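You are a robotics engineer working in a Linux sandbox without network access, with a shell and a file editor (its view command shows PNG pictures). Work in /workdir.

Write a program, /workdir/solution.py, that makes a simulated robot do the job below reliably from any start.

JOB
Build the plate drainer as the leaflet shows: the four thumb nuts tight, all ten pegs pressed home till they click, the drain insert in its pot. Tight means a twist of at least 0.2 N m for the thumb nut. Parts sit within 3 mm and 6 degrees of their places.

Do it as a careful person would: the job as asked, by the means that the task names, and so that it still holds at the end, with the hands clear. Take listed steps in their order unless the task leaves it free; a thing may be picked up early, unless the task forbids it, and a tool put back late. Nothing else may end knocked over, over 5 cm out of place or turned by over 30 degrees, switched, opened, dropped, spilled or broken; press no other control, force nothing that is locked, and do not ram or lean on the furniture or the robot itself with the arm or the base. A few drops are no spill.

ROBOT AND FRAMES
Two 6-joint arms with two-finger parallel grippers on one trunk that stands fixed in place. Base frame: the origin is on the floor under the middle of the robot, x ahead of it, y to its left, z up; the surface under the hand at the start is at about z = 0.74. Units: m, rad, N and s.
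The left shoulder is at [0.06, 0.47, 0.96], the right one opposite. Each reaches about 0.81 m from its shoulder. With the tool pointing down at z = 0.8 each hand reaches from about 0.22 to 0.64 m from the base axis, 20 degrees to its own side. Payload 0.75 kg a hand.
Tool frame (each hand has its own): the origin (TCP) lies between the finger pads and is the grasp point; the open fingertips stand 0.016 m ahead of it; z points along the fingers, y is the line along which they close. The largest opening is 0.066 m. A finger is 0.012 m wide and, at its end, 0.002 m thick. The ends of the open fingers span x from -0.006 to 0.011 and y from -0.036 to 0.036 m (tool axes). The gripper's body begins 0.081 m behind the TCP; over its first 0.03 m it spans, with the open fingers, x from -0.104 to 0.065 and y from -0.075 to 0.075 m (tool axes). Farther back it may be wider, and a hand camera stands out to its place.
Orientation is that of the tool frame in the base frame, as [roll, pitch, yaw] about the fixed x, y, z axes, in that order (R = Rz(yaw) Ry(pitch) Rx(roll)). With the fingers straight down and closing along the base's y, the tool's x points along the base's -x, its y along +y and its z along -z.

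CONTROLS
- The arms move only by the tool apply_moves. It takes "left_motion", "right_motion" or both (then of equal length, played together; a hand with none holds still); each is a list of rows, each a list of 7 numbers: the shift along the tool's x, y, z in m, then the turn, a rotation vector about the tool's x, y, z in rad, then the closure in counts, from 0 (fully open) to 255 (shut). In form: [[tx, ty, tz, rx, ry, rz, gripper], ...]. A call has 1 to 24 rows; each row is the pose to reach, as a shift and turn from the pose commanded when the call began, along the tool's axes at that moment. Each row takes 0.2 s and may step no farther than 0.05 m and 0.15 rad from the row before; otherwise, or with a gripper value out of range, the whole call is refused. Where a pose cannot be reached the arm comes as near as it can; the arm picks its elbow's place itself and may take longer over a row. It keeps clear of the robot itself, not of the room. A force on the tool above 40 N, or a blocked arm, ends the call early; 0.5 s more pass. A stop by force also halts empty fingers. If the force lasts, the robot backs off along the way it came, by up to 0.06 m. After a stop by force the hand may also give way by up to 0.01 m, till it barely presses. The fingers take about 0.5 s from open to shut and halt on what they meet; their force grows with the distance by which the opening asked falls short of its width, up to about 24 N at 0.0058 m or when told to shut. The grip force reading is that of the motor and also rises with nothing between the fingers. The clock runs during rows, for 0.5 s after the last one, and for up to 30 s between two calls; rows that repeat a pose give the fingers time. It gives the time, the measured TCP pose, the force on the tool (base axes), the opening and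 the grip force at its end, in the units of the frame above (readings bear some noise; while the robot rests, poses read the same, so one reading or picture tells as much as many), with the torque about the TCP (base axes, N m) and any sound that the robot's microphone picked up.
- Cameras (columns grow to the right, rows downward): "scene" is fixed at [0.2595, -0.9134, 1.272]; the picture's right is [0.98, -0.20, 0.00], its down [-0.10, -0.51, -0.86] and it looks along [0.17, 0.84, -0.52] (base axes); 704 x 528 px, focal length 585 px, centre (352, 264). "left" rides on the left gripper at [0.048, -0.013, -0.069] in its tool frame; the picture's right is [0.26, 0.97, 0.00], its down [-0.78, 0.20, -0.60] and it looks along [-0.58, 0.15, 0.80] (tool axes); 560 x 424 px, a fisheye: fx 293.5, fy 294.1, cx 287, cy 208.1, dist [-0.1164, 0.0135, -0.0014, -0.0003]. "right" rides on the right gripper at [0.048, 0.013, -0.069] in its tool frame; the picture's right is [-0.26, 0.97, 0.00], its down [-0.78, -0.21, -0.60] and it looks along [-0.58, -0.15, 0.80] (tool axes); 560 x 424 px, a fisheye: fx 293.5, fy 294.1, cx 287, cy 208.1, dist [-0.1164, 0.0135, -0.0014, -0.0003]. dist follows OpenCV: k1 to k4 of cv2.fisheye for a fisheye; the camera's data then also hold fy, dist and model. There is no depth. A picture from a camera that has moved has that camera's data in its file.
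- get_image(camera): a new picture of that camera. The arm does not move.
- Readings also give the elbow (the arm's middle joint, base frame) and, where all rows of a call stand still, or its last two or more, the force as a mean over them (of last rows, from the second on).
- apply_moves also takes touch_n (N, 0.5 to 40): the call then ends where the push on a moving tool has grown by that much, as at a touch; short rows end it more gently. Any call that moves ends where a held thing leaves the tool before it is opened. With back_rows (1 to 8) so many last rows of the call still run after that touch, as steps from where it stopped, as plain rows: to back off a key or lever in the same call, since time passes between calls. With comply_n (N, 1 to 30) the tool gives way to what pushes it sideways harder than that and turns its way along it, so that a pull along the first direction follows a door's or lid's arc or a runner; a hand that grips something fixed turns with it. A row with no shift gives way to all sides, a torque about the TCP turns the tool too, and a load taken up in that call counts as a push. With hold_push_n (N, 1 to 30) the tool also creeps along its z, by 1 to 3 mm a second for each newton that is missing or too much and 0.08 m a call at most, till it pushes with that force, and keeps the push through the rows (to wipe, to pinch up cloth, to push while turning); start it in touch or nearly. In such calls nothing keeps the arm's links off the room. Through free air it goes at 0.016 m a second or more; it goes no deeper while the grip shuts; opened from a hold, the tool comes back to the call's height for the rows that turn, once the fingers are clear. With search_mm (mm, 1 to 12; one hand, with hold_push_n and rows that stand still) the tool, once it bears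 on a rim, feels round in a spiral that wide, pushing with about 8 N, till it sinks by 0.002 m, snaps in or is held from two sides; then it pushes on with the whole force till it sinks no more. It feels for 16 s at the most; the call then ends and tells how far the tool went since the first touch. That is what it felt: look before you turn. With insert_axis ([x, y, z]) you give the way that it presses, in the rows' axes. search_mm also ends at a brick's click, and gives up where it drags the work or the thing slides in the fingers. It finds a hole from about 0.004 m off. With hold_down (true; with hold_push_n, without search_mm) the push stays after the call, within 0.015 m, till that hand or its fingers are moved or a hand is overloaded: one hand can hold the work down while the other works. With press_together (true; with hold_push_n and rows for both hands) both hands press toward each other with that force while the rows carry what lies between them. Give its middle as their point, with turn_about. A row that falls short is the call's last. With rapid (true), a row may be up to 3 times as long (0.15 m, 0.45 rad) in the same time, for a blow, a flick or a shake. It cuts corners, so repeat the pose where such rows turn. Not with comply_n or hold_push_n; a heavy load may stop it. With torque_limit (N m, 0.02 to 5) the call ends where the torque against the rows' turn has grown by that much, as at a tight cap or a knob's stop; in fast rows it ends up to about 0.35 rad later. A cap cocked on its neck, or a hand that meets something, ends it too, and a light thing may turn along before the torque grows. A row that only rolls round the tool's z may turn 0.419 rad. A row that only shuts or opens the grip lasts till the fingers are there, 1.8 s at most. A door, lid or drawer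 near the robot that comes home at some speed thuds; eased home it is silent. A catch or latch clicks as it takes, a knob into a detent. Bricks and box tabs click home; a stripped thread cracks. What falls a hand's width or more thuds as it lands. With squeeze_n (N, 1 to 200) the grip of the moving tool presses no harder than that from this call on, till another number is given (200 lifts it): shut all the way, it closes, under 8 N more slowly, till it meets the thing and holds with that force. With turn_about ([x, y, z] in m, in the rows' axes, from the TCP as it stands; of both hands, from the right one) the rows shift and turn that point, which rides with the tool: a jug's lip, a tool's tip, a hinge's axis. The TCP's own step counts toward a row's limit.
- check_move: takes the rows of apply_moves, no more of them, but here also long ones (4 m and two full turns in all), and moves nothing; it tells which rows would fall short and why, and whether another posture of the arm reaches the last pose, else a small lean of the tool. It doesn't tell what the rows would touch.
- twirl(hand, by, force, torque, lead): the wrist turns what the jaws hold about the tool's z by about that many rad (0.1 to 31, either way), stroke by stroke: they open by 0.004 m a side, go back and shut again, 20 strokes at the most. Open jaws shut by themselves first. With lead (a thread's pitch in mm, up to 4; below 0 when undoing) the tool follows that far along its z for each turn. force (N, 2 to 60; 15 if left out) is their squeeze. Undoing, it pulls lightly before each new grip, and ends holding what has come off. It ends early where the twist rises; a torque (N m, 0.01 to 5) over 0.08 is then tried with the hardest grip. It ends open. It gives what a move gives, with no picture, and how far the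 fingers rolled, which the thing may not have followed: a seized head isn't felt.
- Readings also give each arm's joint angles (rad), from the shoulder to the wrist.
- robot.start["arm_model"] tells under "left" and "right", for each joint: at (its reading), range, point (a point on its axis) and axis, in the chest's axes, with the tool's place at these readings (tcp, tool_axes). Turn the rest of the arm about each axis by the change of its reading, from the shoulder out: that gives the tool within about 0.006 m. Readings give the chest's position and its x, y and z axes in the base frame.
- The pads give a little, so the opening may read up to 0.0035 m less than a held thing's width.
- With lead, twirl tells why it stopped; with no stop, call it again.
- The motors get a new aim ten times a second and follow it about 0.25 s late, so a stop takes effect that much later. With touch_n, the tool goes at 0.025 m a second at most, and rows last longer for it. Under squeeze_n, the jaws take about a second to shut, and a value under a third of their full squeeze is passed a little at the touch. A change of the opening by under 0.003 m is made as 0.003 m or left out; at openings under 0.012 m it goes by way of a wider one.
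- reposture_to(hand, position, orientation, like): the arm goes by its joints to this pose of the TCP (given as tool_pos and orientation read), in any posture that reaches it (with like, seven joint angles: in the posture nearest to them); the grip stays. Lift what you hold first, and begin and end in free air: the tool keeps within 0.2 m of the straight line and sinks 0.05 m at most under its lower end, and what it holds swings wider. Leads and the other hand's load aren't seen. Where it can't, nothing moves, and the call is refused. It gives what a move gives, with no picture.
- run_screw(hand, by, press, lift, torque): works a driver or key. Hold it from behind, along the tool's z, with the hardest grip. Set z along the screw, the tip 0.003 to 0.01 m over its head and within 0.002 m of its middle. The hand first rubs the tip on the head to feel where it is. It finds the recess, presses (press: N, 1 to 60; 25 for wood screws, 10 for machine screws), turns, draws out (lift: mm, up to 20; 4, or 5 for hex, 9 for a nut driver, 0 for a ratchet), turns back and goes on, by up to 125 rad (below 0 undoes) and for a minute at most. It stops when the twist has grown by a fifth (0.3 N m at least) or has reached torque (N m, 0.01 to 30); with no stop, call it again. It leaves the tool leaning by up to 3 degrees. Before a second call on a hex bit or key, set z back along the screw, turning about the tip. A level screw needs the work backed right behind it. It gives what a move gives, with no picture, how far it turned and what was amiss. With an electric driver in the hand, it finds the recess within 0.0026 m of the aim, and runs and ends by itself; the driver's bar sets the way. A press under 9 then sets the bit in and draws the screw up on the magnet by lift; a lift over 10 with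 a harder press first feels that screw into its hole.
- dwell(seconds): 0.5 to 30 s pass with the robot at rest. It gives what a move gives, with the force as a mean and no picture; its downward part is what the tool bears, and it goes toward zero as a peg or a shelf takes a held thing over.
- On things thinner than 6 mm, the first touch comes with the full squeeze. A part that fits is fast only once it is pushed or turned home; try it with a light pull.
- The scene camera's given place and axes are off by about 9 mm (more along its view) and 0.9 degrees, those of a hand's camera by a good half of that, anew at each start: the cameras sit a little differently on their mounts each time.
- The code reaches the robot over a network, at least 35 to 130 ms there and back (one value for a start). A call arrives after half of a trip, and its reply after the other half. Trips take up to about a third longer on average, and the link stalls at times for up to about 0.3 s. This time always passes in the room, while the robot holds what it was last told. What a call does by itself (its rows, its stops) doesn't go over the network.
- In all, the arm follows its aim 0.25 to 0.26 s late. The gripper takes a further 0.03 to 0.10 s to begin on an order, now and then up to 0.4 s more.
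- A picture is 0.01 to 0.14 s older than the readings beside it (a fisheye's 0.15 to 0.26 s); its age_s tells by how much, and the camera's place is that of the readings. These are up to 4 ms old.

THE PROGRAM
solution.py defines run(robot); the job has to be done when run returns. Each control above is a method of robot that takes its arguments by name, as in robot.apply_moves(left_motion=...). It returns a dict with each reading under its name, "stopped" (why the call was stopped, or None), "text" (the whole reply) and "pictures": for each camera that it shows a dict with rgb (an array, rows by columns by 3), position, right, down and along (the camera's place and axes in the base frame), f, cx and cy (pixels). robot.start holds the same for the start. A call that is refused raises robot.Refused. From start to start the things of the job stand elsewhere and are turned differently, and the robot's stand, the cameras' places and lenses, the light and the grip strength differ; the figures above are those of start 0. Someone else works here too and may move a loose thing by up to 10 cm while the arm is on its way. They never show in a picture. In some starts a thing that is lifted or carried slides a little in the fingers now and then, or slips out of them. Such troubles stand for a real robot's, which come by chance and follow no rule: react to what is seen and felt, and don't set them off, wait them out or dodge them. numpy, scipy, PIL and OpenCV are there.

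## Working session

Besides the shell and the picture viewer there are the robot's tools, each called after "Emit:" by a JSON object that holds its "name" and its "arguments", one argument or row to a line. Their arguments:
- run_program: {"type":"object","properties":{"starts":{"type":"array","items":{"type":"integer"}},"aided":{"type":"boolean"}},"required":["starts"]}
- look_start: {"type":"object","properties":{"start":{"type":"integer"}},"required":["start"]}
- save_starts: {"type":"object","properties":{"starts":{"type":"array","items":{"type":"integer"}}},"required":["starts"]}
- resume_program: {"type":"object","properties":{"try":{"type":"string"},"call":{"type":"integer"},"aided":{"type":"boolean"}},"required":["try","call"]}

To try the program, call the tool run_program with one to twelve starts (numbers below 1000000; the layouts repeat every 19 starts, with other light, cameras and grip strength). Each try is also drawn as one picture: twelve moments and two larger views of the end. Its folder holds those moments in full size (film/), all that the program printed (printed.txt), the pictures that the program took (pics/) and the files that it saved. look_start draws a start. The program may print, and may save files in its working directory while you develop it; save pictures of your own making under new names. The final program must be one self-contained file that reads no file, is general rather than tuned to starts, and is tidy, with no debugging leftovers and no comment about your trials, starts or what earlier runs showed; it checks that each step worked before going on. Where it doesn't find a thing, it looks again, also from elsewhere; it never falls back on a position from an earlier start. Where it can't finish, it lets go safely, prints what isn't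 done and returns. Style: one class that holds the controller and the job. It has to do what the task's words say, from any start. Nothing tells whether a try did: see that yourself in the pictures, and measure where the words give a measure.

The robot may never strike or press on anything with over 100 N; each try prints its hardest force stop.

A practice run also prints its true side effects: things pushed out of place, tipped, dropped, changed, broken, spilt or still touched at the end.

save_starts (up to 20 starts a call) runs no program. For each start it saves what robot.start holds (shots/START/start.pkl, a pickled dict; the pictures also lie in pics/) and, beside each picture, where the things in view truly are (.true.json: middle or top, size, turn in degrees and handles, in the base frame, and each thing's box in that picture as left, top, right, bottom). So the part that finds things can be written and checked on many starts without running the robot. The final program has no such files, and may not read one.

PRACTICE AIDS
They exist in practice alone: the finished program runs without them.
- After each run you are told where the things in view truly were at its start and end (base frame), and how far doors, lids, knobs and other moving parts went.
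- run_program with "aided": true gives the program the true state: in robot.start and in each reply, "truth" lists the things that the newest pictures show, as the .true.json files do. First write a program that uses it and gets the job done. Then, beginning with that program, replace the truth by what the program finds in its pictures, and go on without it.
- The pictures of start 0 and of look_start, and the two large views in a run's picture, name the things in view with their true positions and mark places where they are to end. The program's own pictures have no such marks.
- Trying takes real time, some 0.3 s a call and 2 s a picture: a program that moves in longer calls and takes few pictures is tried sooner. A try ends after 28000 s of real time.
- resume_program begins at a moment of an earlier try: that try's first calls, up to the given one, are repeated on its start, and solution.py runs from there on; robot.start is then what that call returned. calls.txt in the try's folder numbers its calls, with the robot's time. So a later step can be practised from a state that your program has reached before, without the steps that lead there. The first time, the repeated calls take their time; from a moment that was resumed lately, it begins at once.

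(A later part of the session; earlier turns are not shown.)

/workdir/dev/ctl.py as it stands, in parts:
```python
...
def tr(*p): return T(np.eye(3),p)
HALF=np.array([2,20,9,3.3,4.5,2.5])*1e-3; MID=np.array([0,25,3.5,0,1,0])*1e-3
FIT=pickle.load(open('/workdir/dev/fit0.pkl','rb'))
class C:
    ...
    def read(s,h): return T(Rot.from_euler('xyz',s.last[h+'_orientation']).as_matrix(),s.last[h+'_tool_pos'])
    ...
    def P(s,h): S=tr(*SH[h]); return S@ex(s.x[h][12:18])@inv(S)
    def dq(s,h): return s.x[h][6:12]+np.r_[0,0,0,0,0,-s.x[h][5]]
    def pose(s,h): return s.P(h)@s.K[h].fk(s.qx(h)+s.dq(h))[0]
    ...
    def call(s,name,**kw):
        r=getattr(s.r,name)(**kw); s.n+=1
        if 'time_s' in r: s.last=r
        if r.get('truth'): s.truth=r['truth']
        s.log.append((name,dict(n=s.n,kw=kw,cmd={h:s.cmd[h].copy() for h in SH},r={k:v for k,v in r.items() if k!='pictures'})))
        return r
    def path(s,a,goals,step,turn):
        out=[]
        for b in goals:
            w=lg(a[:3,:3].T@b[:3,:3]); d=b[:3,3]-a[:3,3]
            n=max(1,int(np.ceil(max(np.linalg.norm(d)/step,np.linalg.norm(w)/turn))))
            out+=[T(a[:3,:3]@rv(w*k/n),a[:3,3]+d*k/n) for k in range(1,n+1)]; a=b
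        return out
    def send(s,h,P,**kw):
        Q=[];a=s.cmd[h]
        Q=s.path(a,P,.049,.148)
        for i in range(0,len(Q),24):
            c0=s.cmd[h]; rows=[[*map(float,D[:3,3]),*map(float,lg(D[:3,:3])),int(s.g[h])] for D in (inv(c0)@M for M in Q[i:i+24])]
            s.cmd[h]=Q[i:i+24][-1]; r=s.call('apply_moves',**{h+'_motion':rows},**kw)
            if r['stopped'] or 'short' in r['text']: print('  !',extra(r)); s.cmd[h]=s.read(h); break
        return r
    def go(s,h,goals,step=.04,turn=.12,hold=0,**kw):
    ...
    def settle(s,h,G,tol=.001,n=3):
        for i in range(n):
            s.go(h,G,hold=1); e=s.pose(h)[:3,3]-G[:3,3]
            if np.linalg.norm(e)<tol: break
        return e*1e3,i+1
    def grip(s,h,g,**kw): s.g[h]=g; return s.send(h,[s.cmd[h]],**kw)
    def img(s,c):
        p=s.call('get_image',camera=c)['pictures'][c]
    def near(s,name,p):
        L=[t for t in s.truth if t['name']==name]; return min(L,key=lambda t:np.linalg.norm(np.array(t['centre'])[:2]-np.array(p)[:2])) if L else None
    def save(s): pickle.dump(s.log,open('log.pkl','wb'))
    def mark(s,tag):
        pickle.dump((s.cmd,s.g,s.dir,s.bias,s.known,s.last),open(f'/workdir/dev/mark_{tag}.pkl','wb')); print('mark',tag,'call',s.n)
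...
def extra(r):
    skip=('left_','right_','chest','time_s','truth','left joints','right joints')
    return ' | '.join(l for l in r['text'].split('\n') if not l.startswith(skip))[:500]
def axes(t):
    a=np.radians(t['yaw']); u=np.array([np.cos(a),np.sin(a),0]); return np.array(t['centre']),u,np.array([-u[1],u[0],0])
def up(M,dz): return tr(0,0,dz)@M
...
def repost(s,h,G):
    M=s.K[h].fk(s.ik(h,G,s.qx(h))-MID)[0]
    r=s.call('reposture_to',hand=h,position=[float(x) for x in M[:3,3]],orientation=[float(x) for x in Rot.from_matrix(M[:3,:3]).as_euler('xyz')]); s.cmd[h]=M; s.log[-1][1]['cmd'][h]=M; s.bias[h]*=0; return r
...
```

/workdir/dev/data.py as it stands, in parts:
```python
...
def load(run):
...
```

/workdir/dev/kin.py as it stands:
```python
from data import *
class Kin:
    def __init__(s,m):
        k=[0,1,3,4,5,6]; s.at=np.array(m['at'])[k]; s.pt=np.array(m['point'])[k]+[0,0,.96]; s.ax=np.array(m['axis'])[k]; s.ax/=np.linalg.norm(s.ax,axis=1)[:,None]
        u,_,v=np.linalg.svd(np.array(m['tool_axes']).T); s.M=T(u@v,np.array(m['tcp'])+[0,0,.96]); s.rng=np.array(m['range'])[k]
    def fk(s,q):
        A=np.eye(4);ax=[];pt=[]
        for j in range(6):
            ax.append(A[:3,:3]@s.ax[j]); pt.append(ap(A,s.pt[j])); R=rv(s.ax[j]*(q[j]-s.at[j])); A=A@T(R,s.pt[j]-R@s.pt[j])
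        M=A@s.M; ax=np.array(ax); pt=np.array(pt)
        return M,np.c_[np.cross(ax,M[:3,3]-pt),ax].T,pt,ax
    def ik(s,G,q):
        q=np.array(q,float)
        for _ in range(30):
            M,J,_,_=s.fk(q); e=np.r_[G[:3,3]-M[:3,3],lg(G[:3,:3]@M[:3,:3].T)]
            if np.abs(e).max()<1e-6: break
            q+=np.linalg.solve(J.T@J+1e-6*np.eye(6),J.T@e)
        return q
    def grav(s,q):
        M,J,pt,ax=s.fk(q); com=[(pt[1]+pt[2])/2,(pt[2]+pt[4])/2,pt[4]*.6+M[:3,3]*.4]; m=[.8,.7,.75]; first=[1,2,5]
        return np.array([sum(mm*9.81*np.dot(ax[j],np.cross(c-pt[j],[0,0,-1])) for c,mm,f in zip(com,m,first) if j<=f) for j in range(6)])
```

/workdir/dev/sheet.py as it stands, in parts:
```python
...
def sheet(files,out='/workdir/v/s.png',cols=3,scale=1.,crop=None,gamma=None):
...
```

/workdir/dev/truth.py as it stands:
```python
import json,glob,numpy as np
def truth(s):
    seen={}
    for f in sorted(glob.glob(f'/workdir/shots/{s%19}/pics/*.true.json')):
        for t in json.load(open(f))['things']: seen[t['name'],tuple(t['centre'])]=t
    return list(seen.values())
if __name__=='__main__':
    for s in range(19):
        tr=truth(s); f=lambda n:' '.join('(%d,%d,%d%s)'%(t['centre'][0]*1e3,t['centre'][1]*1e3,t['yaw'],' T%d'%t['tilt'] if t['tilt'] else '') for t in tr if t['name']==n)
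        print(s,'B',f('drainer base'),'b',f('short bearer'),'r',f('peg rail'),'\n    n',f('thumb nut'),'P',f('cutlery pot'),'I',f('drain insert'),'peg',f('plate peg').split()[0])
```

```bash
cd /workdir; cat > dev/ex1.py <<'E'
from ctl import *
from truth import truth
TR=truth(13); f=lambda n:[t for t in TR if t['name']==n]
c,u,v=axes(f('drainer base')[0]); ang=lambda d:np.arctan2(d[1],d[0])
def fz(b,h): return b.last[h+'_wrist_force'][2]
def pick(b,h,t,pyaw,tilt=0,dz=.010,g=50,lift=.08):
    p=np.array(t['centre']); G=T(ori(pyaw,tilt),p); G[:3,3]-=G[:3,2]*dz
    b.g[h]=g; b.go(h,[up(G,.12),G@tr(0,0,-.05)],hold=1); b.img(h); b.settle(h,G@tr(0,0,-.025),tol=.002); b.go(h,G,step=.01,hold=1); print('at',(b.pose(h)[:3,3]-G[:3,3])*1e3,end=' ')
    r=b.grip(h,255); b.go(h,up(G,lift),hold=1); b.img(h)
    t=b.near(t['name'],p); print('held',r[h+'_grip_width'],t['centre'],t['yaw'],t['tilt'],b.pose(h)[:3,3]*1e3); return t
def spiral(b,h,r0,r1,n=12):
    c0=b.cmd[h]; P=[]
    for i in range(1,n+1):
        r=r0+(r1-r0)*i/n; w=i*2*np.pi/5.6; P.append(c0@tr(0,0,-.2)@T(rv([r*np.cos(w)/.2,r*np.sin(w)/.2,0]),[0,0,0])@tr(0,0,.2))
    return b.send(h,P+[c0])
def bar(b,h,t,s,w,gyaw,tilt,half,zend):
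    name=t['name']
    goal=c+s*u+w*v; G=T(ori(gyaw,tilt),[goal[0],goal[1],.789+half+.03]); G[:3,3]-=G[:3,2]*.01; b.go(h,[up(G,.03),G],hold=1); b.img(h)
    for k in range(5):
        b.go(h,up(G,-.015),hold=1); b.img(h); t=b.near(name,goal); cc,uu,vv=axes(b.near('drainer base',goal)); goal=cc+s*uu+w*vv
        A=T(G[:3,:3],b.pose(h)[:3,3]-np.array(t['centre'])+[goal[0],goal[1],.789+half]); G=up(A,.03)
        b.go(h,[up(A,.005),up(A,-.003)],step=.004,hold=1); e=lambda:(b.pose(h)[:3,3]-A[:3,3])*1e3; print(' peck',e(),fz(b,h),end='')
        for r0,r1 in((.002,.005),(.005,.008)):
            if e()[2]<-2: break
            spiral(b,h,r0,r1); print(' spiral',e(),fz(b,h),end='')
        b.send(h,[up(b.cmd[h],-.004)]*2); print(' then',e(),fz(b,h))
        if e()[2]<-4: break
        b.go(h,G)
    A[:2,3]=b.pose(h)[:2,3]; b.go(h,up(A,zend-half-.789-.002),step=.005,hold=1); b.img(h); t=b.near(name,goal); print('placed',e(),b.last[h+'_wrist_force'],t['centre'],t['yaw'],t['tilt'],goal*1e3)
    b.grip(h,90); b.go(h,up(b.pose(h),.1),hold=1); b.img(h); t=b.near(name,goal); print('left',t['centre'],t['yaw'],t['tilt'])
E
cat > solution.py <<'E'
import sys; sys.path.insert(0,'/workdir/dev')
from ex1 import *
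def run(robot):
    b=C(robot,13)
    try: job(b)
    finally: b.save()
def job(b):
    h='left'; rad=np.radians
    B=sorted(f('short bearer'),key=lambda t:t['tilt']); R=sorted(f('peg rail'),key=lambda t:t['centre'][1])
    b.repost('right',T(ori(0),[.35,-.4,1.0])); b.repost(h,T(ori(-1.5),[.3,.15,.95]))
    bar(b,h,pick(b,h,B[0],rad(B[0]['yaw']-180)),-.14,0,ang(v),0,.008,.754)
    t=pick(b,h,B[1],rad(B[1]['yaw']+180),dz=.012); G=T(ori(-np.pi/2),[.325,0,.74+.008+b.pose(h)[2,3]-t['centre'][2]])
    b.go(h,[up(G,.12),up(G,.02)]); b.go(h,up(G,-.001),step=.007,hold=1); b.grip(h,60); b.go(h,[up(G,.12),T(ori(-.5),[.35,.3,.95])]); b.img(h)
    h='right'; b.go(h,T(ori(1.5),[.32,-.03,.9]),hold=1); b.img(h); t=b.near('short bearer',[.325,0]); print(t)
    bar(b,h,pick(b,h,t,rad(t['yaw']%180)),.068,0,ang(v),0,.008,.754)
    b.go(h,T(ori(0),[.35,-.4,1.0])); h='left'
    for t,w in zip(R,(.045,-.045)):
        tl=rad(15); bar(b,h,pick(b,h,t,rad(t['yaw']),tl),-.036,w,ang(u),tl,.009,.771)
    b.go(h,T(ori(-.5),[.35,.3,.95])); b.mark('b'); b.img('scene')
E
```

```text
(no output)
```

Emit:
{"name": "run_program", "arguments": {
  "starts": [13],
  "aided": true
}}

```text
start 13: the program ran to its end; ended at 200 s after 140 calls; force stops 0; side effects: none; picture: runs/012_start13/film.png
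truly, at the start (base frame, m): drainer base middle [0.463, -0.013, 0.764], turned -94.0 degrees; short bearer middle [0.306, 0.195, 0.758], turned 68.0 degrees; peg rail middle [0.425, 0.297, 0.759], turned 4.0 degrees; short bearer middle [0.386, 0.434, 0.753], turned -151.0 degrees; peg rail middle [0.42, 0.362, 0.759], turned 4.0 degrees; cutlery pot middle [0.54, -0.271, 0.79], turned 106.0 degrees; drain insert middle [0.618, -0.358, 0.794], turned -56.0 degrees; thumb nut middle [0.355, -0.434, 0.747], turned -122.0 degrees; thumb nut middle [0.266, -0.293, 0.747], turned 28.0 degrees; thumb nut middle [0.271, -0.118, 0.747], turned 19.0 degrees; thumb nut middle [0.474, -0.425, 0.747], turned 155.0 degrees; plate peg middle [0.375, -0.229, 0.792], turned -90.0 degrees; plate peg middle [0.375, -0.267, 0.792], turned -90.0 degrees; plate peg middle [0.375, -0.305, 0.792], turned -90.0 degrees; plate peg middle [0.375, -0.343, 0.792], turned -90.0 degrees; plate peg middle [0.375, -0.381, 0.792], turned -90.0 degrees
truly, at the end (base frame, m): drainer base middle [0.461, -0.011, 0.764], turned -93.0 degrees; short bearer middle [0.469, 0.13, 0.754], turned 177.0 degrees; peg rail middle [0.508, 0.024, 0.777], turned -93.0 degrees; short bearer middle [0.461, -0.066, 0.759], turned -3.0 degrees; peg rail middle [0.418, 0.029, 0.777], turned -93.0 degrees; cutlery pot middle [0.54, -0.271, 0.79], turned 106.0 degrees; drain insert middle [0.618, -0.358, 0.794], turned -56.0 degrees; thumb nut middle [0.355, -0.434, 0.747], turned -122.0 degrees; thumb nut middle [0.266, -0.293, 0.747], turned 28.0 degrees; thumb nut middle [0.271, -0.118, 0.747], turned 19.0 degrees; thumb nut middle [0.474, -0.425, 0.747], turned 155.0 degrees; plate peg middle [0.375,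 -0.229, 0.792], turned -90.0 degrees; plate peg middle [0.375, -0.267, 0.792], turned -90.0 degrees; plate peg middle [0.375, -0.305, 0.792], turned -90.0 degrees; plate peg middle [0.375, -0.343, 0.792], turned -90.0 degrees; plate peg middle [0.375, -0.381, 0.792], turned -90.0 degrees
at [-0.1   0.19 -0.04] held 0.0248 [0.307, 0.195, 0.84] 68.0 0 [306.96 194.67 848.95]
 peck [ 0.5   1.09 -4.13] 2.5 then [ 0.09  1.08 -8.34] 3.5
placed [  3.1    0.36 -43.84] [5.9, -2.4, 8.5] [0.472, 0.129, 0.765] 176.0 1 [472.77 126.66 764.  ]
left [0.47, 0.131, 0.754] 177.0 0
at [-0.62 -0.46 -0.05] held 0.0288 [0.389, 0.435, 0.836] -151.0 24 [388.8  433.55 847.53]
{'name': 'short bearer', 'centre': [0.323, 0.001, 0.748], 'size': [0.128, 0.026, 0.016], 'yaw': 92.0, 'tilt': 0, 'foot_top_z': [0.74, 0.756]}
at [-0.77 -0.31 -0.93] held 0.025 [0.323, 0.001, 0.828] 85.0 0 [322.47   0.23 836.72]
 peck [ 1.51 -0.08 -0.57] 8.9 spiral [-0.09  1.62 -0.76] 9.8 spiral [-1.59 -0.2  -1.58] 6.5 then [-0.8   0.61 -1.68] 10.3
 peck [1.   0.61 0.03] 9.6 spiral [-0.68 -2.01 -0.28] 7.0 spiral [-0.19 -2.11 -1.08] 6.5 then [ 0.31 -2.01 -1.28] 9.4
 peck [ 0.61  0.61 -0.28] 5.8 spiral [ 0.42 -1.19 -0.68] 8.2 spiral [ 0.12 -1.5  -1.58] 9.6 then [ 0.9  -1.39 -1.78] 14.8
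 peck [ 1.73  1.03 -0.96] 8.3 spiral [-0.86 -0.18 -1.26] 6.9 spiral [-0.86 -2.29 -2.17] 6.1 then [-0.46 -1.99 -2.36] 9.3
 peck [ 0.5   0.62 -0.56] 7.8 spiral [-0.2  -0.08 -1.25] 10.6 spiral [-1.8  -0.9  -2.06] 5.0 then [-0.21  0.52 -2.35] 10.0
placed [  4.37   3.96 -29.19] [-5.6, -5.1, 14.6] [0.461, -0.074, 0.797] -10.0 3 [458.44 -78.91 764.  ]
left [0.461, -0.067, 0.759] -4.0 90
at [0.93 0.08 0.51] held 0.0277 [0.423, 0.298, 0.839] 5.0 0 [422.02 296.84 849.21]
 peck [-0.68  0.81 -6.22] 7.4 then [-0.49  0.32 -8.72] 6.3
placed [  0.64   0.89 -21.92] [2.3, -0.9, 16.3] [0.508, 0.023, 0.777] -93.0 3 [508.82  21.6  764.  ]
  ! left hand out of reach, approached as far as the arm can: row 1 (row 1: joint 2 at its end (1 is at the shoulder); short by 0.008 m and 0.017 rad)
left [0.508, 0.024, 0.777] -93.0 3
at [ 5.23 -2.82  7.13] held 0.0275 [0.417, 0.361, 0.838] 5.0 0 [419.8  360.77 854.85]
 peck [ 1.73 -1.72  2.13] 2.0 spiral [-2.79 -1.94 -0.51] 4.7 spiral [-1.09 -1.34 -0.31] 2.8 then [ 0.11 -2.03 -0.48] 6.1
 peck [ 0.86 -0.73  1.16] 2.5 spiral [-0.83 -0.62 -0.16] 1.6 spiral [-1.62 -0.12 -0.47] 2.1 then [-0.32 -0.82 -0.55] 5.5
 peck [0.57 0.18 0.97] 2.7 spiral [-0.2   2.79 -2.6 ] 1.6 then [-0.01  2.48 -5.91] 1.1
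placed [  1.1   -0.92 -20.19] [0.3, 2.7, 9.3] [0.418, 0.029, 0.778] -93.0 2 [417.95  27.31 764.  ]
left [0.418, 0.029, 0.777] -93.0 3
mark b call 139
```

```bash
cd /workdir; python3 - <<'E'
import pickle
am=pickle.load(open('runs/004_start13/log.pkl','rb'))[0][1]['arm_model']
for h in am: print(h,am[h]['axis'],am[h]['tool_axes'])
E
python3 dev/sheet.py 012_start13 $(ls runs/012_start13/pics | grep -E 'right.png' | cut -d_ -f1 | head -7 | tail -6) $(ls runs/012_start13/pics | grep png | sort -n | tail -6 | cut -d_ -f1) -c 4 -s 0.8 -g 0.8
```

```text
left [[0.0, 0.0, -1.0], [0.832, 0.5548, 0.0], [0.0, 0.0, 0.0], [0.832, 0.5548, 0.0], [-0.5393, 0.8087, -0.2348], [0.8319, 0.5549, 0.0005], [0.0074, -0.0121, 0.9999]] [[-1.0, 0.0016, 0.0066], [0.0017, 0.9999, 0.012], [-0.0066, 0.0121, -0.9999]]
right [[0.0, 0.0, 1.0], [-0.6299, 0.7767, 0.0], [0.0, 0.0, 0.0], [-0.6299, 0.7767, 0.0], [0.7738, 0.6276, -0.0855], [-0.63, 0.7766, -0.0006], [-0.0078, -0.0072, -0.9999]] [[-1.0, -0.0009, 0.007], [-0.001, 1.0, -0.0072], [-0.007, -0.0072, -1.0]]
```

View /workdir/v/s.png

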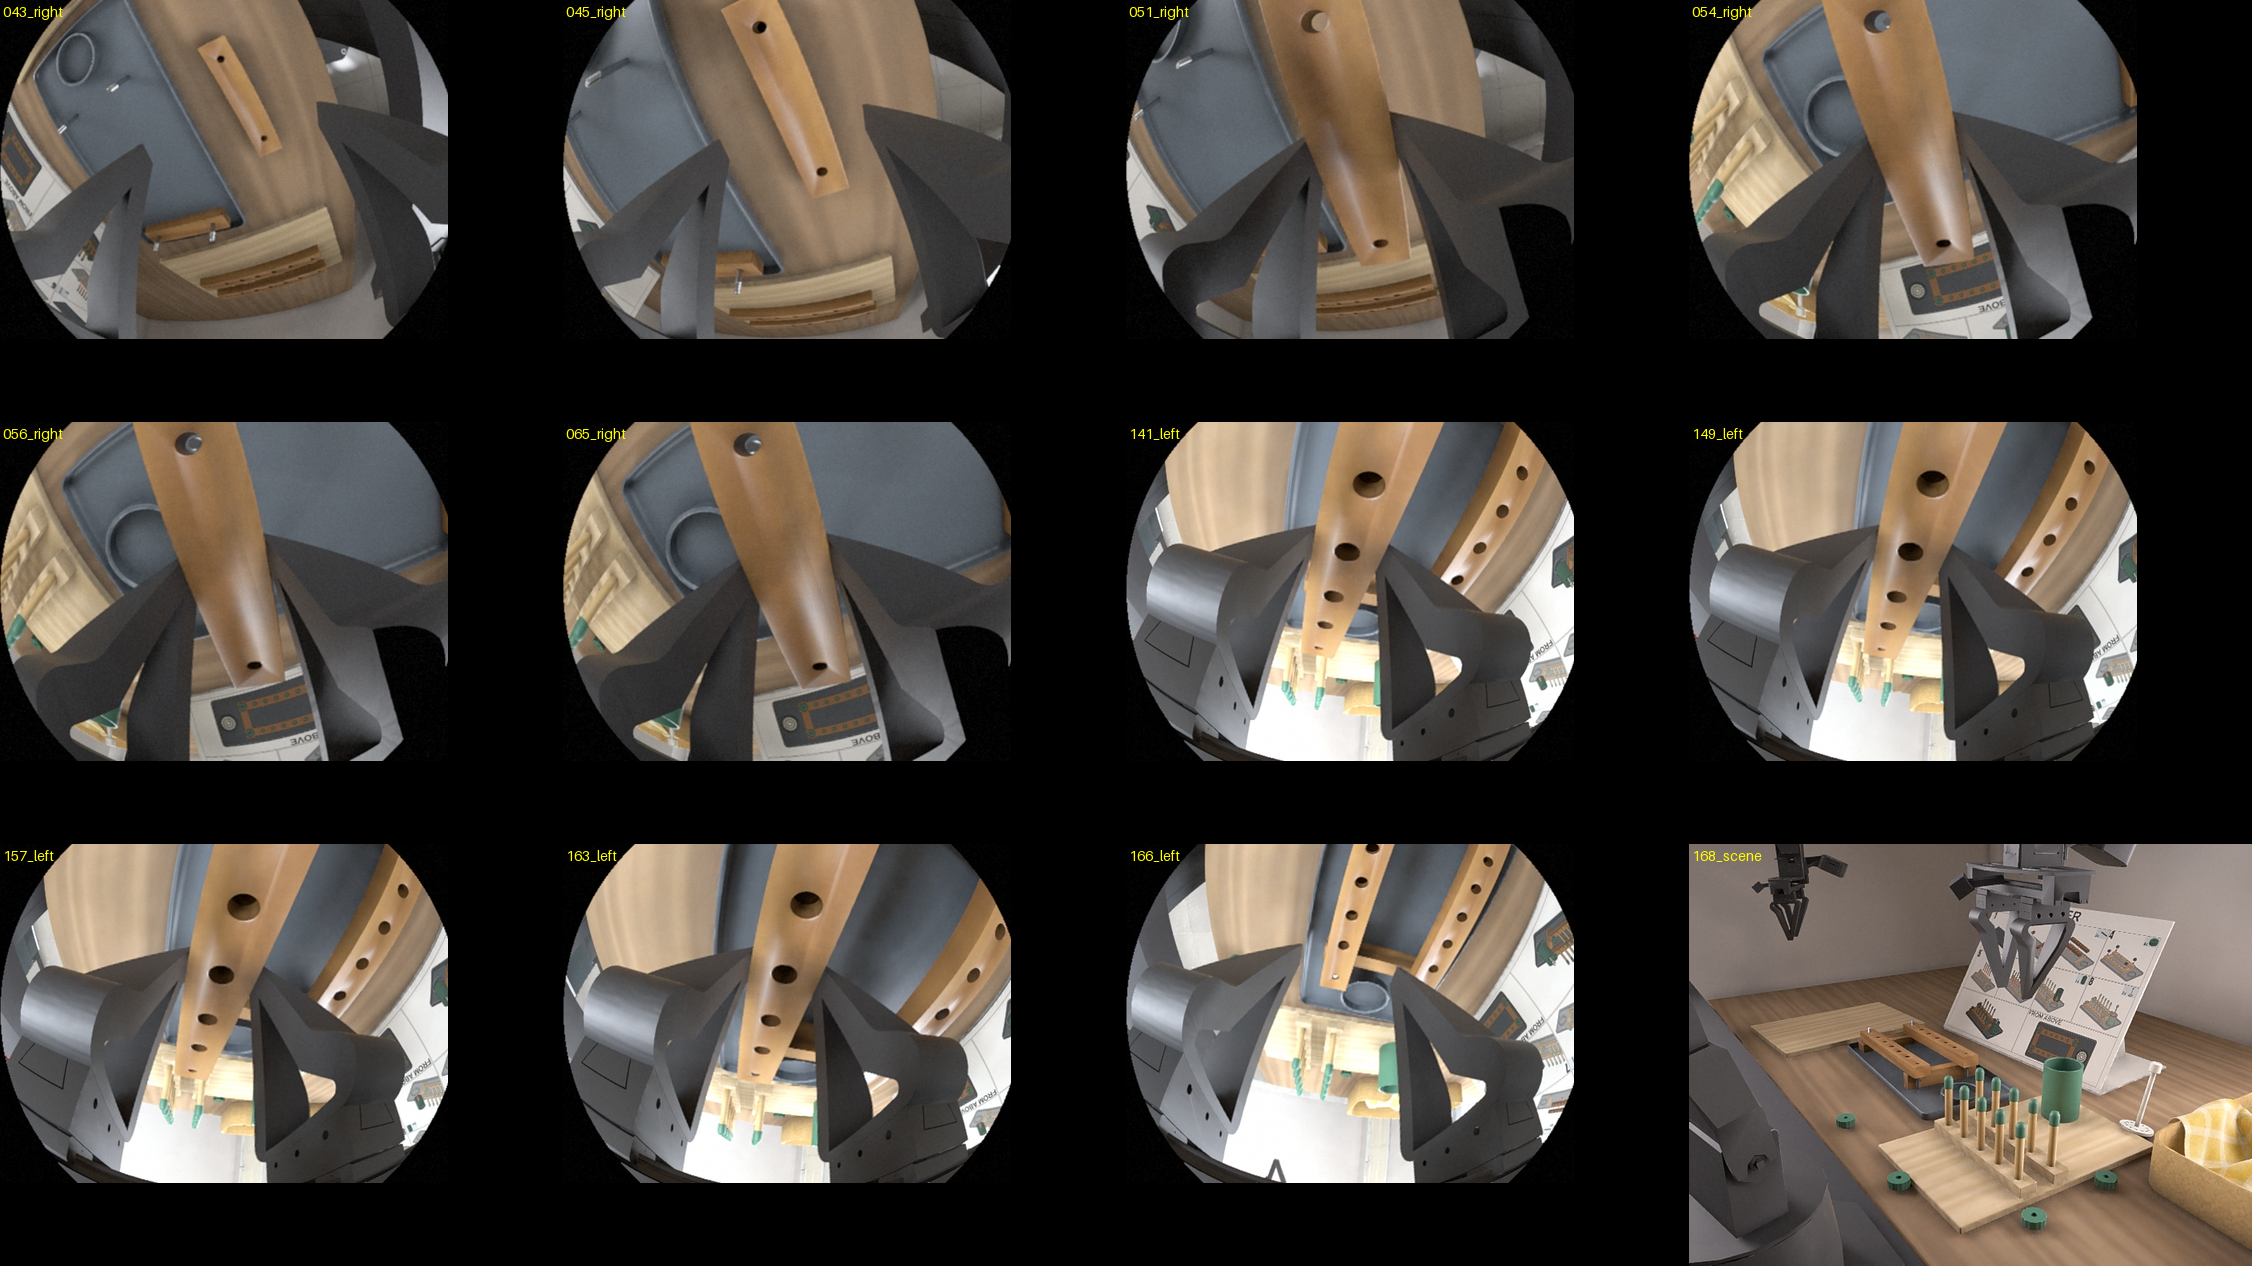

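```bash
cd /workdir; sed -i 's/np.r_\[0,0,0,0,0,-s.x\[h\]\[5\]\]/np.r_[0,0,0,0,0,s.x[h][5]*(-1 if h=="left" else 1)]/' dev/ctl.py; sed -i 's/tl=rad(15)/tl=rad(24)/' solution.py; sed -i "s/b.go(h,up(b.pose(h),.1),hold=1)/b.go(h,b.pose(h)@tr(0,0,-.09),hold=1)/" dev/ex1.py
```

```text
(no output)
```

Emit:
{"name": "run_program", "arguments": {
  "starts": [13],
  "aided": true
}}

```text
start 13: the program ran to its end; ended at 186 s after 127 calls; force stops 0; side effects: none; picture: runs/013_start13/film.png
truly, at the start (base frame, m): drainer base middle [0.463, -0.013, 0.764], turned -94.0 degrees; short bearer middle [0.306, 0.195, 0.758], turned 68.0 degrees; peg rail middle [0.425, 0.297, 0.759], turned 4.0 degrees; short bearer middle [0.386, 0.434, 0.753], turned -151.0 degrees; peg rail middle [0.42, 0.362, 0.759], turned 4.0 degrees; cutlery pot middle [0.54, -0.271, 0.79], turned 106.0 degrees; drain insert middle [0.618, -0.358, 0.794], turned -56.0 degrees; thumb nut middle [0.355, -0.434, 0.747], turned -122.0 degrees; thumb nut middle [0.266, -0.293, 0.747], turned 28.0 degrees; thumb nut middle [0.271, -0.118, 0.747], turned 19.0 degrees; thumb nut middle [0.474, -0.425, 0.747], turned 155.0 degrees; plate peg middle [0.375, -0.229, 0.792], turned -90.0 degrees; plate peg middle [0.375, -0.267, 0.792], turned -90.0 degrees; plate peg middle [0.375, -0.305, 0.792], turned -90.0 degrees; plate peg middle [0.375, -0.343, 0.792], turned -90.0 degrees; plate peg middle [0.375, -0.381, 0.792], turned -90.0 degrees
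truly, at the end (base frame, m): drainer base middle [0.46, -0.014, 0.764], turned -94.0 degrees; short bearer middle [0.469, 0.128, 0.754], turned 176.0 degrees; peg rail middle [0.524, 0.035, 0.773], turned -66.0 degrees; short bearer middle [0.456, -0.08, 0.754], turned -4.0 degrees; peg rail middle [0.421, 0.356, 0.759], turned 7.0 degrees; cutlery pot middle [0.54, -0.271, 0.79], turned 106.0 degrees; drain insert middle [0.618, -0.358, 0.794], turned -56.0 degrees; thumb nut middle [0.355, -0.434, 0.747], turned -122.0 degrees; thumb nut middle [0.266, -0.293, 0.747], turned 28.0 degrees; thumb nut middle [0.271, -0.118, 0.747], turned 19.0 degrees; thumb nut middle [0.474, -0.425, 0.747], turned 155.0 degrees; plate peg middle [0.375, -0.229, 0.792], turned -90.0 degrees; plate peg middle [0.375, -0.267, 0.792], turned -90.0 degrees; plate peg middle [0.375, -0.305, 0.792], turned -90.0 degrees; plate peg middle [0.375, -0.343, 0.792], turned -90.0 degrees; plate peg middle [0.375, -0.381, 0.792], turned -90.0 degrees
at [-0.4   0.29  0.68] held 0.0248 [0.307, 0.194, 0.84] 68.0 0 [307.07 193.68 849.58]
 peck [ 0.31 -1.09 -1.1 ] 9.2 spiral [ 1.31 -3.39 -1.54] 8.8 spiral [ 0.95  1.33 -4.08] 4.3 then [ 0.24  1.41 -8.8 ] 4.7
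placed [  2.77   0.53 -45.02] [5.2, -0.8, 6.7] [0.472, 0.129, 0.765] 176.0 1 [472.77 126.66 764.  ]
left [0.47, 0.131, 0.754] 176.0 0
at [-2.62  0.13 -0.78] held 0.029 [0.389, 0.435, 0.836] -151.0 24 [388.79 433.32 847.72]
{'name': 'short bearer', 'centre': [0.327, -0.004, 0.748], 'size': [0.128, 0.026, 0.016], 'yaw': 90.0, 'tilt': 0, 'foot_top_z': [0.74, 0.756]}
at [-0.28 -0.12 -0.42] held 0.025 [0.328, -0.003, 0.828] 90.0 0 [327.87  -3.99 837.01]
 peck [ 1.01 -0.39  0.52] 4.6 spiral [-1.78 -0.29 -5.57] 1.0 then [-1.09  0.42 -7.06] 4.0
placed [  0.09  -0.19 -42.81] [4.0, 4.1, 14.5] [0.457, -0.079, 0.754] -4.0 0 [458.44 -78.91 764.  ]
left [0.456, -0.08, 0.754] -4.0 0
at [ 1.12 -1.02  1.75] held 0.0277 [0.423, 0.299, 0.838] 4.0 1 [419.85 297.88 848.17]
 peck [ 0.43 -0.26 -0.08] 5.5 spiral [-2.17 -2.56 -0.48] 7.6 spiral [-3.78 -3.47 -1.08] 3.0 then [-1.58 -4.06 -0.94] 8.0
 peck [ 0.42 -0.07 -0.33] 4.3 spiral [-1.07 -1.75 -0.63] 4.6 spiral [-0.86 -0.85 -0.94] 4.0 then [ 0.54 -1.74 -0.81] 7.1
 peck [ 0.63 -0.07  0.78] 3.7 spiral [-2.1  -3.29  0.19] 5.2 spiral [-4.5  -4.09 -0.23] 2.6 then [-2.09 -4.37 -0.4 ] 6.5
 peck [ 1.32 -0.27  2.8 ] 2.8 spiral [-3.2  -1.19  0.15] 2.5 spiral [-3.39 -1.19 -0.14] 3.3 then [-1.39 -1.68 -0.02] 4.9
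 peck [ 1.52 -0.36  1.68] 3.1 spiral [-1.48 -2.06  0.16] 5.2 spiral [-0.68 -1.27  0.06] 2.5 then [ 0.02 -1.36  0.08] 5.8
placed [ 6.07 -6.11 -1.01] [4.8, -3.2, 17.6] [0.513, 0.011, 0.798] -93.0 0 [507.4   18.77 764.  ]
left [0.524, 0.035, 0.773] -66.0 85
at [ 2.2  -1.67  2.26]   ! stopped in row 4 (left hand): the held thing left the tool; the commanded pose is now the measured one
held 0.0275 [0.421, 0.356, 0.759] 7.0 0 [415.67 362.52 849.66]
 peck [ 0.72  1.24 -2.84] 3.7 then [ 0.73  1.05 -6.46] 4.3
placed [  1.36   1.02 -29.15] [2.2, -2.0, 3.6] [0.524, 0.035, 0.773] -66.0 85 [417.62  25.05 764.  ]
left [0.524, 0.035, 0.773] -66.0 85
mark b call 126
```

```bash
cd /workdir; cat >> dev/ctl.py <<'E'
def resume(s,run,n):
    L=pickle.load(open(f'/workdir/runs/{run}/log.pkl','rb'))[1:]; n0=L[0][1]['n']
    for name,e in L:
        if e['n']>n: break
        s.cmd={h:e['cmd'][h].copy() for h in SH}
        if 'time_s' in e['r']: s.last=e['r']
        for h in SH:
            if h+'_motion' in e['kw']: s.g[h]=e['kw'][h+'_motion'][-1][6]
    s.n=n
C.resume=resume
E
python3 - <<'E'
import pickle
L=pickle.load(open('/workdir/runs/013_start13/log.pkl','rb'))[1:]
print([(e['n'],n[0],e['kw'].get('camera',list(e['kw'])[0])[0]) for n,e in L if 48<e['n']<72])
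s=open('/workdir/dev/ex1.py').read()
s=s.replace("A=T(G[:3,:3],b.pose","A=T(rv([0,0,(-.008,.008,0,-.016,.016,0,0)[k]*(half>.0085)])@ori(gyaw,tilt),b.pose").replace("range(5)","range(7)").replace("dz=.010","dz=.008")
open('/workdir/dev/ex1.py','w').write(s)
E
```

```text
[(49, 'a', 'r'), (50, 'a', 'r'), (51, 'a', 'r'), (52, 'g', 'r'), (53, 'a', 'r'), (54, 'a', 'r'), (55, 'g', 'r'), (56, 'a', 'r'), (57, 'a', 'l'), (58, 'g', 'l'), (59, 'a', 'l'), (60, 'a', 'l'), (61, 'a', 'l'), (62, 'a', 'l'), (63, 'g', 'l'), (64, 'a', 'l'), (65, 'g', 'l'), (66, 'a', 'l'), (67, 'g', 'l'), (68, 'a', 'l'), (69, 'a', 'l'), (70, 'a', 'l'), (71, 'a', 'l')]
```

```bash
cd /workdir; cat >> dev/ex1.py <<'E'
def nut(b,h,t,s,w,yaw=0,twirl=True):
    name='thumb nut'; t=pick(b,h,t,yaw,dz=.011,g=50,lift=.09)
    goal=c+s*u+w*v; G=T(ori(yaw),[goal[0],goal[1],.789+.007+.011+.03]); b.go(h,[up(b.pose(h),.05),up(G,.06),G],hold=1); b.img(h)
    b.go(h,up(G,-.02),hold=1); b.img(h); t=b.near(name,goal); cc,uu,vv=axes(b.near('drainer base',goal)); goal=cc+s*uu+w*vv
    A=T(G[:3,:3],b.pose(h)[:3,3]-np.array(t['centre'])+[goal[0],goal[1],.789+.007]); e=lambda:(b.pose(h)[:3,3]-A[:3,3])*1e3
    r=b.go(h,[up(A,.004),up(A,-.003)],step=.004,hold=1); print(' peck',e(),fz(b,h),extra(r))
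    for r0,r1 in((.002,.005),(.005,.008)):
        r=spiral(b,h,r0,r1); print(' spiral',e(),fz(b,h),extra(r)); b.img(h); t=b.near(name,goal); print('  ',t['centre'],t['yaw'],t['tilt'],goal*1e3)
    for k in range(2):
        t0=b.last['time_s']; r=b.call('twirl',hand=h,by=25.,force=15,torque=.3,lead=.8); print(' twirl',r['time_s']-t0,e(),extra(r)); b.img(h); t=b.near(name,goal); print('  ',t['centre'],t['yaw'],t['tilt'],b.last[h+'_joint angles'],b.last[h+'_grip_width'],b.last[h+'_wrist_force'])
    b.g[h]=110; b.cmd[h]=b.read(h); b.go(h,up(b.pose(h),.06)); b.repost(h,b.pose(h)); b.img(h); t=b.near(name,goal); print('left',t['centre'],t['yaw'],t['tilt'])
E
cat > solution.py <<'E'
import sys; sys.path.insert(0,'/workdir/dev')
from ex1 import *
def run(robot):
    b=C(robot,13); b.resume('013_start13',56)
    try: job(b)
    finally: b.save()
def job(b):
    h='left'; rad=np.radians
    R=sorted(f('peg rail'),key=lambda t:t['centre'][1])
    for t,w in zip(R,(.045,-.045)):
        tl=rad(20); bar(b,h,pick(b,h,t,rad(t['yaw']),tl,dz=.0075),-.036,w,ang(u),tl,.009,.771)
    b.go(h,T(ori(-.5),[.35,.3,.95])); print('mark',b.n)
    nut(b,'right',f('thumb nut')[0],.068,-.045); print('mark',b.n)
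E
```

```text
(no output)
```

Emit:
{"name": "resume_program", "arguments": {
  "try": "013_start13",
  "call": 56,
  "aided": true
}}

```text
start 13: the program ran to its end; ended at 353 s after 86 calls; force stops 0; side effects: none; picture: runs/014_start13/film.png
truly, at the start (base frame, m): drainer base middle [0.463, -0.013, 0.764], turned -94.0 degrees; short bearer middle [0.306, 0.195, 0.758], turned 68.0 degrees; peg rail middle [0.425, 0.297, 0.759], turned 4.0 degrees; short bearer middle [0.386, 0.434, 0.753], turned -151.0 degrees; peg rail middle [0.42, 0.362, 0.759], turned 4.0 degrees; cutlery pot middle [0.54, -0.271, 0.79], turned 106.0 degrees; drain insert middle [0.618, -0.358, 0.794], turned -56.0 degrees; thumb nut middle [0.355, -0.434, 0.747], turned -122.0 degrees; thumb nut middle [0.266, -0.293, 0.747], turned 28.0 degrees; thumb nut middle [0.271, -0.118, 0.747], turned 19.0 degrees; thumb nut middle [0.474, -0.425, 0.747], turned 155.0 degrees; plate peg middle [0.375, -0.229, 0.792], turned -90.0 degrees; plate peg middle [0.375, -0.267, 0.792], turned -90.0 degrees; plate peg middle [0.375, -0.305, 0.792], turned -90.0 degrees; plate peg middle [0.375, -0.343, 0.792], turned -90.0 degrees; plate peg middle [0.375, -0.381, 0.792], turned -90.0 degrees
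truly, at the end (base frame, m): drainer base middle [0.455, -0.026, 0.764], turned -95.0 degrees; short bearer middle [0.468, 0.116, 0.754], turned 175.0 degrees; peg rail middle [0.504, 0.009, 0.771], turned -95.0 degrees; short bearer middle [0.45, -0.091, 0.754], turned -5.0 degrees; peg rail middle [0.417, 0.37, 0.759], turned 7.0 degrees; cutlery pot middle [0.54, -0.271, 0.79], turned 106.0 degrees; drain insert middle [0.618, -0.358, 0.794], turned -56.0 degrees; thumb nut middle [0.404, -0.087, 0.792], turned 136.0 degrees; thumb nut middle [0.266, -0.293, 0.747], turned 28.0 degrees; thumb nut middle [0.271, -0.118, 0.747], turned 19.0 degrees; thumb nut middle [0.474, -0.425, 0.747], turned 155.0 degrees; plate peg middle [0.375, -0.229, 0.792], turned -90.0 degrees; plate peg middle [0.375, -0.267, 0.792], turned -90.0 degrees; plate peg middle [0.375, -0.305, 0.792], turned -90.0 degrees; plate peg middle [0.375, -0.343, 0.792], turned -90.0 degrees; plate peg middle [0.375, -0.382, 0.792], turned -90.0 degrees
at [ 2.08 -1.83  3.64] held 0.0277 [0.421, 0.298, 0.835] 5.0 0 [421.16 297.39 845.3 ]
 peck [ 1.46 -0.59 -0.35] 12.3 spiral [-0.94 -1.59 -1.06] 6.7 spiral [-3.94 -2.9  -1.48] 8.6 then [-3.15 -3.2  -1.47] 9.9
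 peck [-0.79 -1.39 -0.5 ] 9.2 spiral [-2.68 -3.28 -0.49] 5.2 spiral [-3.39 -2.7  -1.1 ] 5.1 then [-1.69 -3.19 -1.08] 9.4
 peck [-0.2   0.13 -0.21] 1.8 spiral [-1.79 -1.26 -0.52] 6.6 spiral [-0.78 -0.96 -0.9 ] 6.9 then [ 0.51 -1.85 -0.88] 5.1
 peck [-0.39  0.62  0.16] 2.5 spiral [-0.27  2.42 -4.38] 2.1 then [-0.37  1.72 -5.87] 3.3
placed [  1.43  -1.08 -13.84] [-4.8, 6.2, 15.7] [0.509, 0.02, 0.785] -94.0 0 [507.4   18.77 764.  ]
left [0.509, 0.02, 0.785] -94.0 0
at [ 2.35 -0.96  3.8 ]   ! stopped in row 4 (left hand): the held thing left the tool; the commanded pose is now the measured one
held 0.0277 [0.417, 0.37, 0.759] 7.0 0 [416.96 363.13 846.93]
 peck [ 2.31 -1.53 -0.04] 2.9 spiral [ 0.02 -0.74 -1.78] 3.2 spiral [-0.09 -0.24 -2.79] 1.4 then [ 0.62 -0.94 -5.08] 3.0
placed [  1.44  -0.29 -27.88] [0.2, 1.6, 2.5] [0.509, 0.02, 0.785] -94.0 0 [417.62  25.05 764.  ]
left [0.509, 0.02, 0.785] -94.0 0
mark 119
at [ 0.04 -0.29  2.61] held 0.0256 [0.356, -0.434, 0.838] -122.0 1 [ 356.22 -434.15  849.44]
 peck [-0.22  0.07 -2.89] 7.5 
 spiral [-1.72 -0.23 -4.19] 8.6 
   [0.409, -0.079, 0.793] -132.0 0 [410.37 -78.7  764.  ]
 spiral [-3.11 -1.35 -5.29] 7.1 
   [0.407, -0.08, 0.793] -134.0 0 [410.37 -78.7  764.  ]
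 twirl 62.0 [-7.42  0.34 -9.78] fingers rolled: 7.173 | strokes: 7
   [0.402, -0.081, 0.792] 174.0 0 [0.848, 0.794, 0.0, 1.223, 0.014, 1.154, 2.674] 0.0659 [-4.5, -4.6, 0.0]
 twirl 93.89999999999998 [ -4.44   1.62 -29.5 ] fingers rolled: 0.803 | strokes: 4
   [0.404, -0.087, 0.792] 136.0 0 [0.834, 0.827, 0.0, 1.232, 0.045, 1.096, 2.768] 0.0657 [2.0, 4.6, 3.4]
left [0.404, -0.087, 0.792] 136.0 0
mark 142
```

```bash
cd /workdir; ls runs/013_start13/pics | grep left.png | head -8 | tr '\n' ' '; ls runs/014_start13/pics | grep png | tr '\n' ' '; python3 - <<'E'
import sys,glob; sys.path.insert(0,'dev')
from sheet import sheet
a=sorted(glob.glob('runs/013_start13/pics/*left.png')); b=sorted(glob.glob('runs/014_start13/pics/*left.png')); c=sorted(glob.glob('runs/014_start13/pics/*right.png'))
sheet(a[4:6]+b[7:9]+c[-8:],cols=4,scale=.8,gamma=.8)
E
```

```text
000_left.png 005_left.png 011_left.png 013_left.png 016_left.png 024_left.png 027_left.png 030_left.png 073_left.png 078_left.png 081_left.png 083_left.png 092_left.png 101_left.png 109_left.png 115_left.png 118_left.png 121_left.png 127_left.png 130_left.png 132_left.png 140_left.png 143_left.png 147_right.png 153_right.png 155_right.png 157_right.png 160_right.png 163_right.png 166_right.png 169_right.png 172_right.png 
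```

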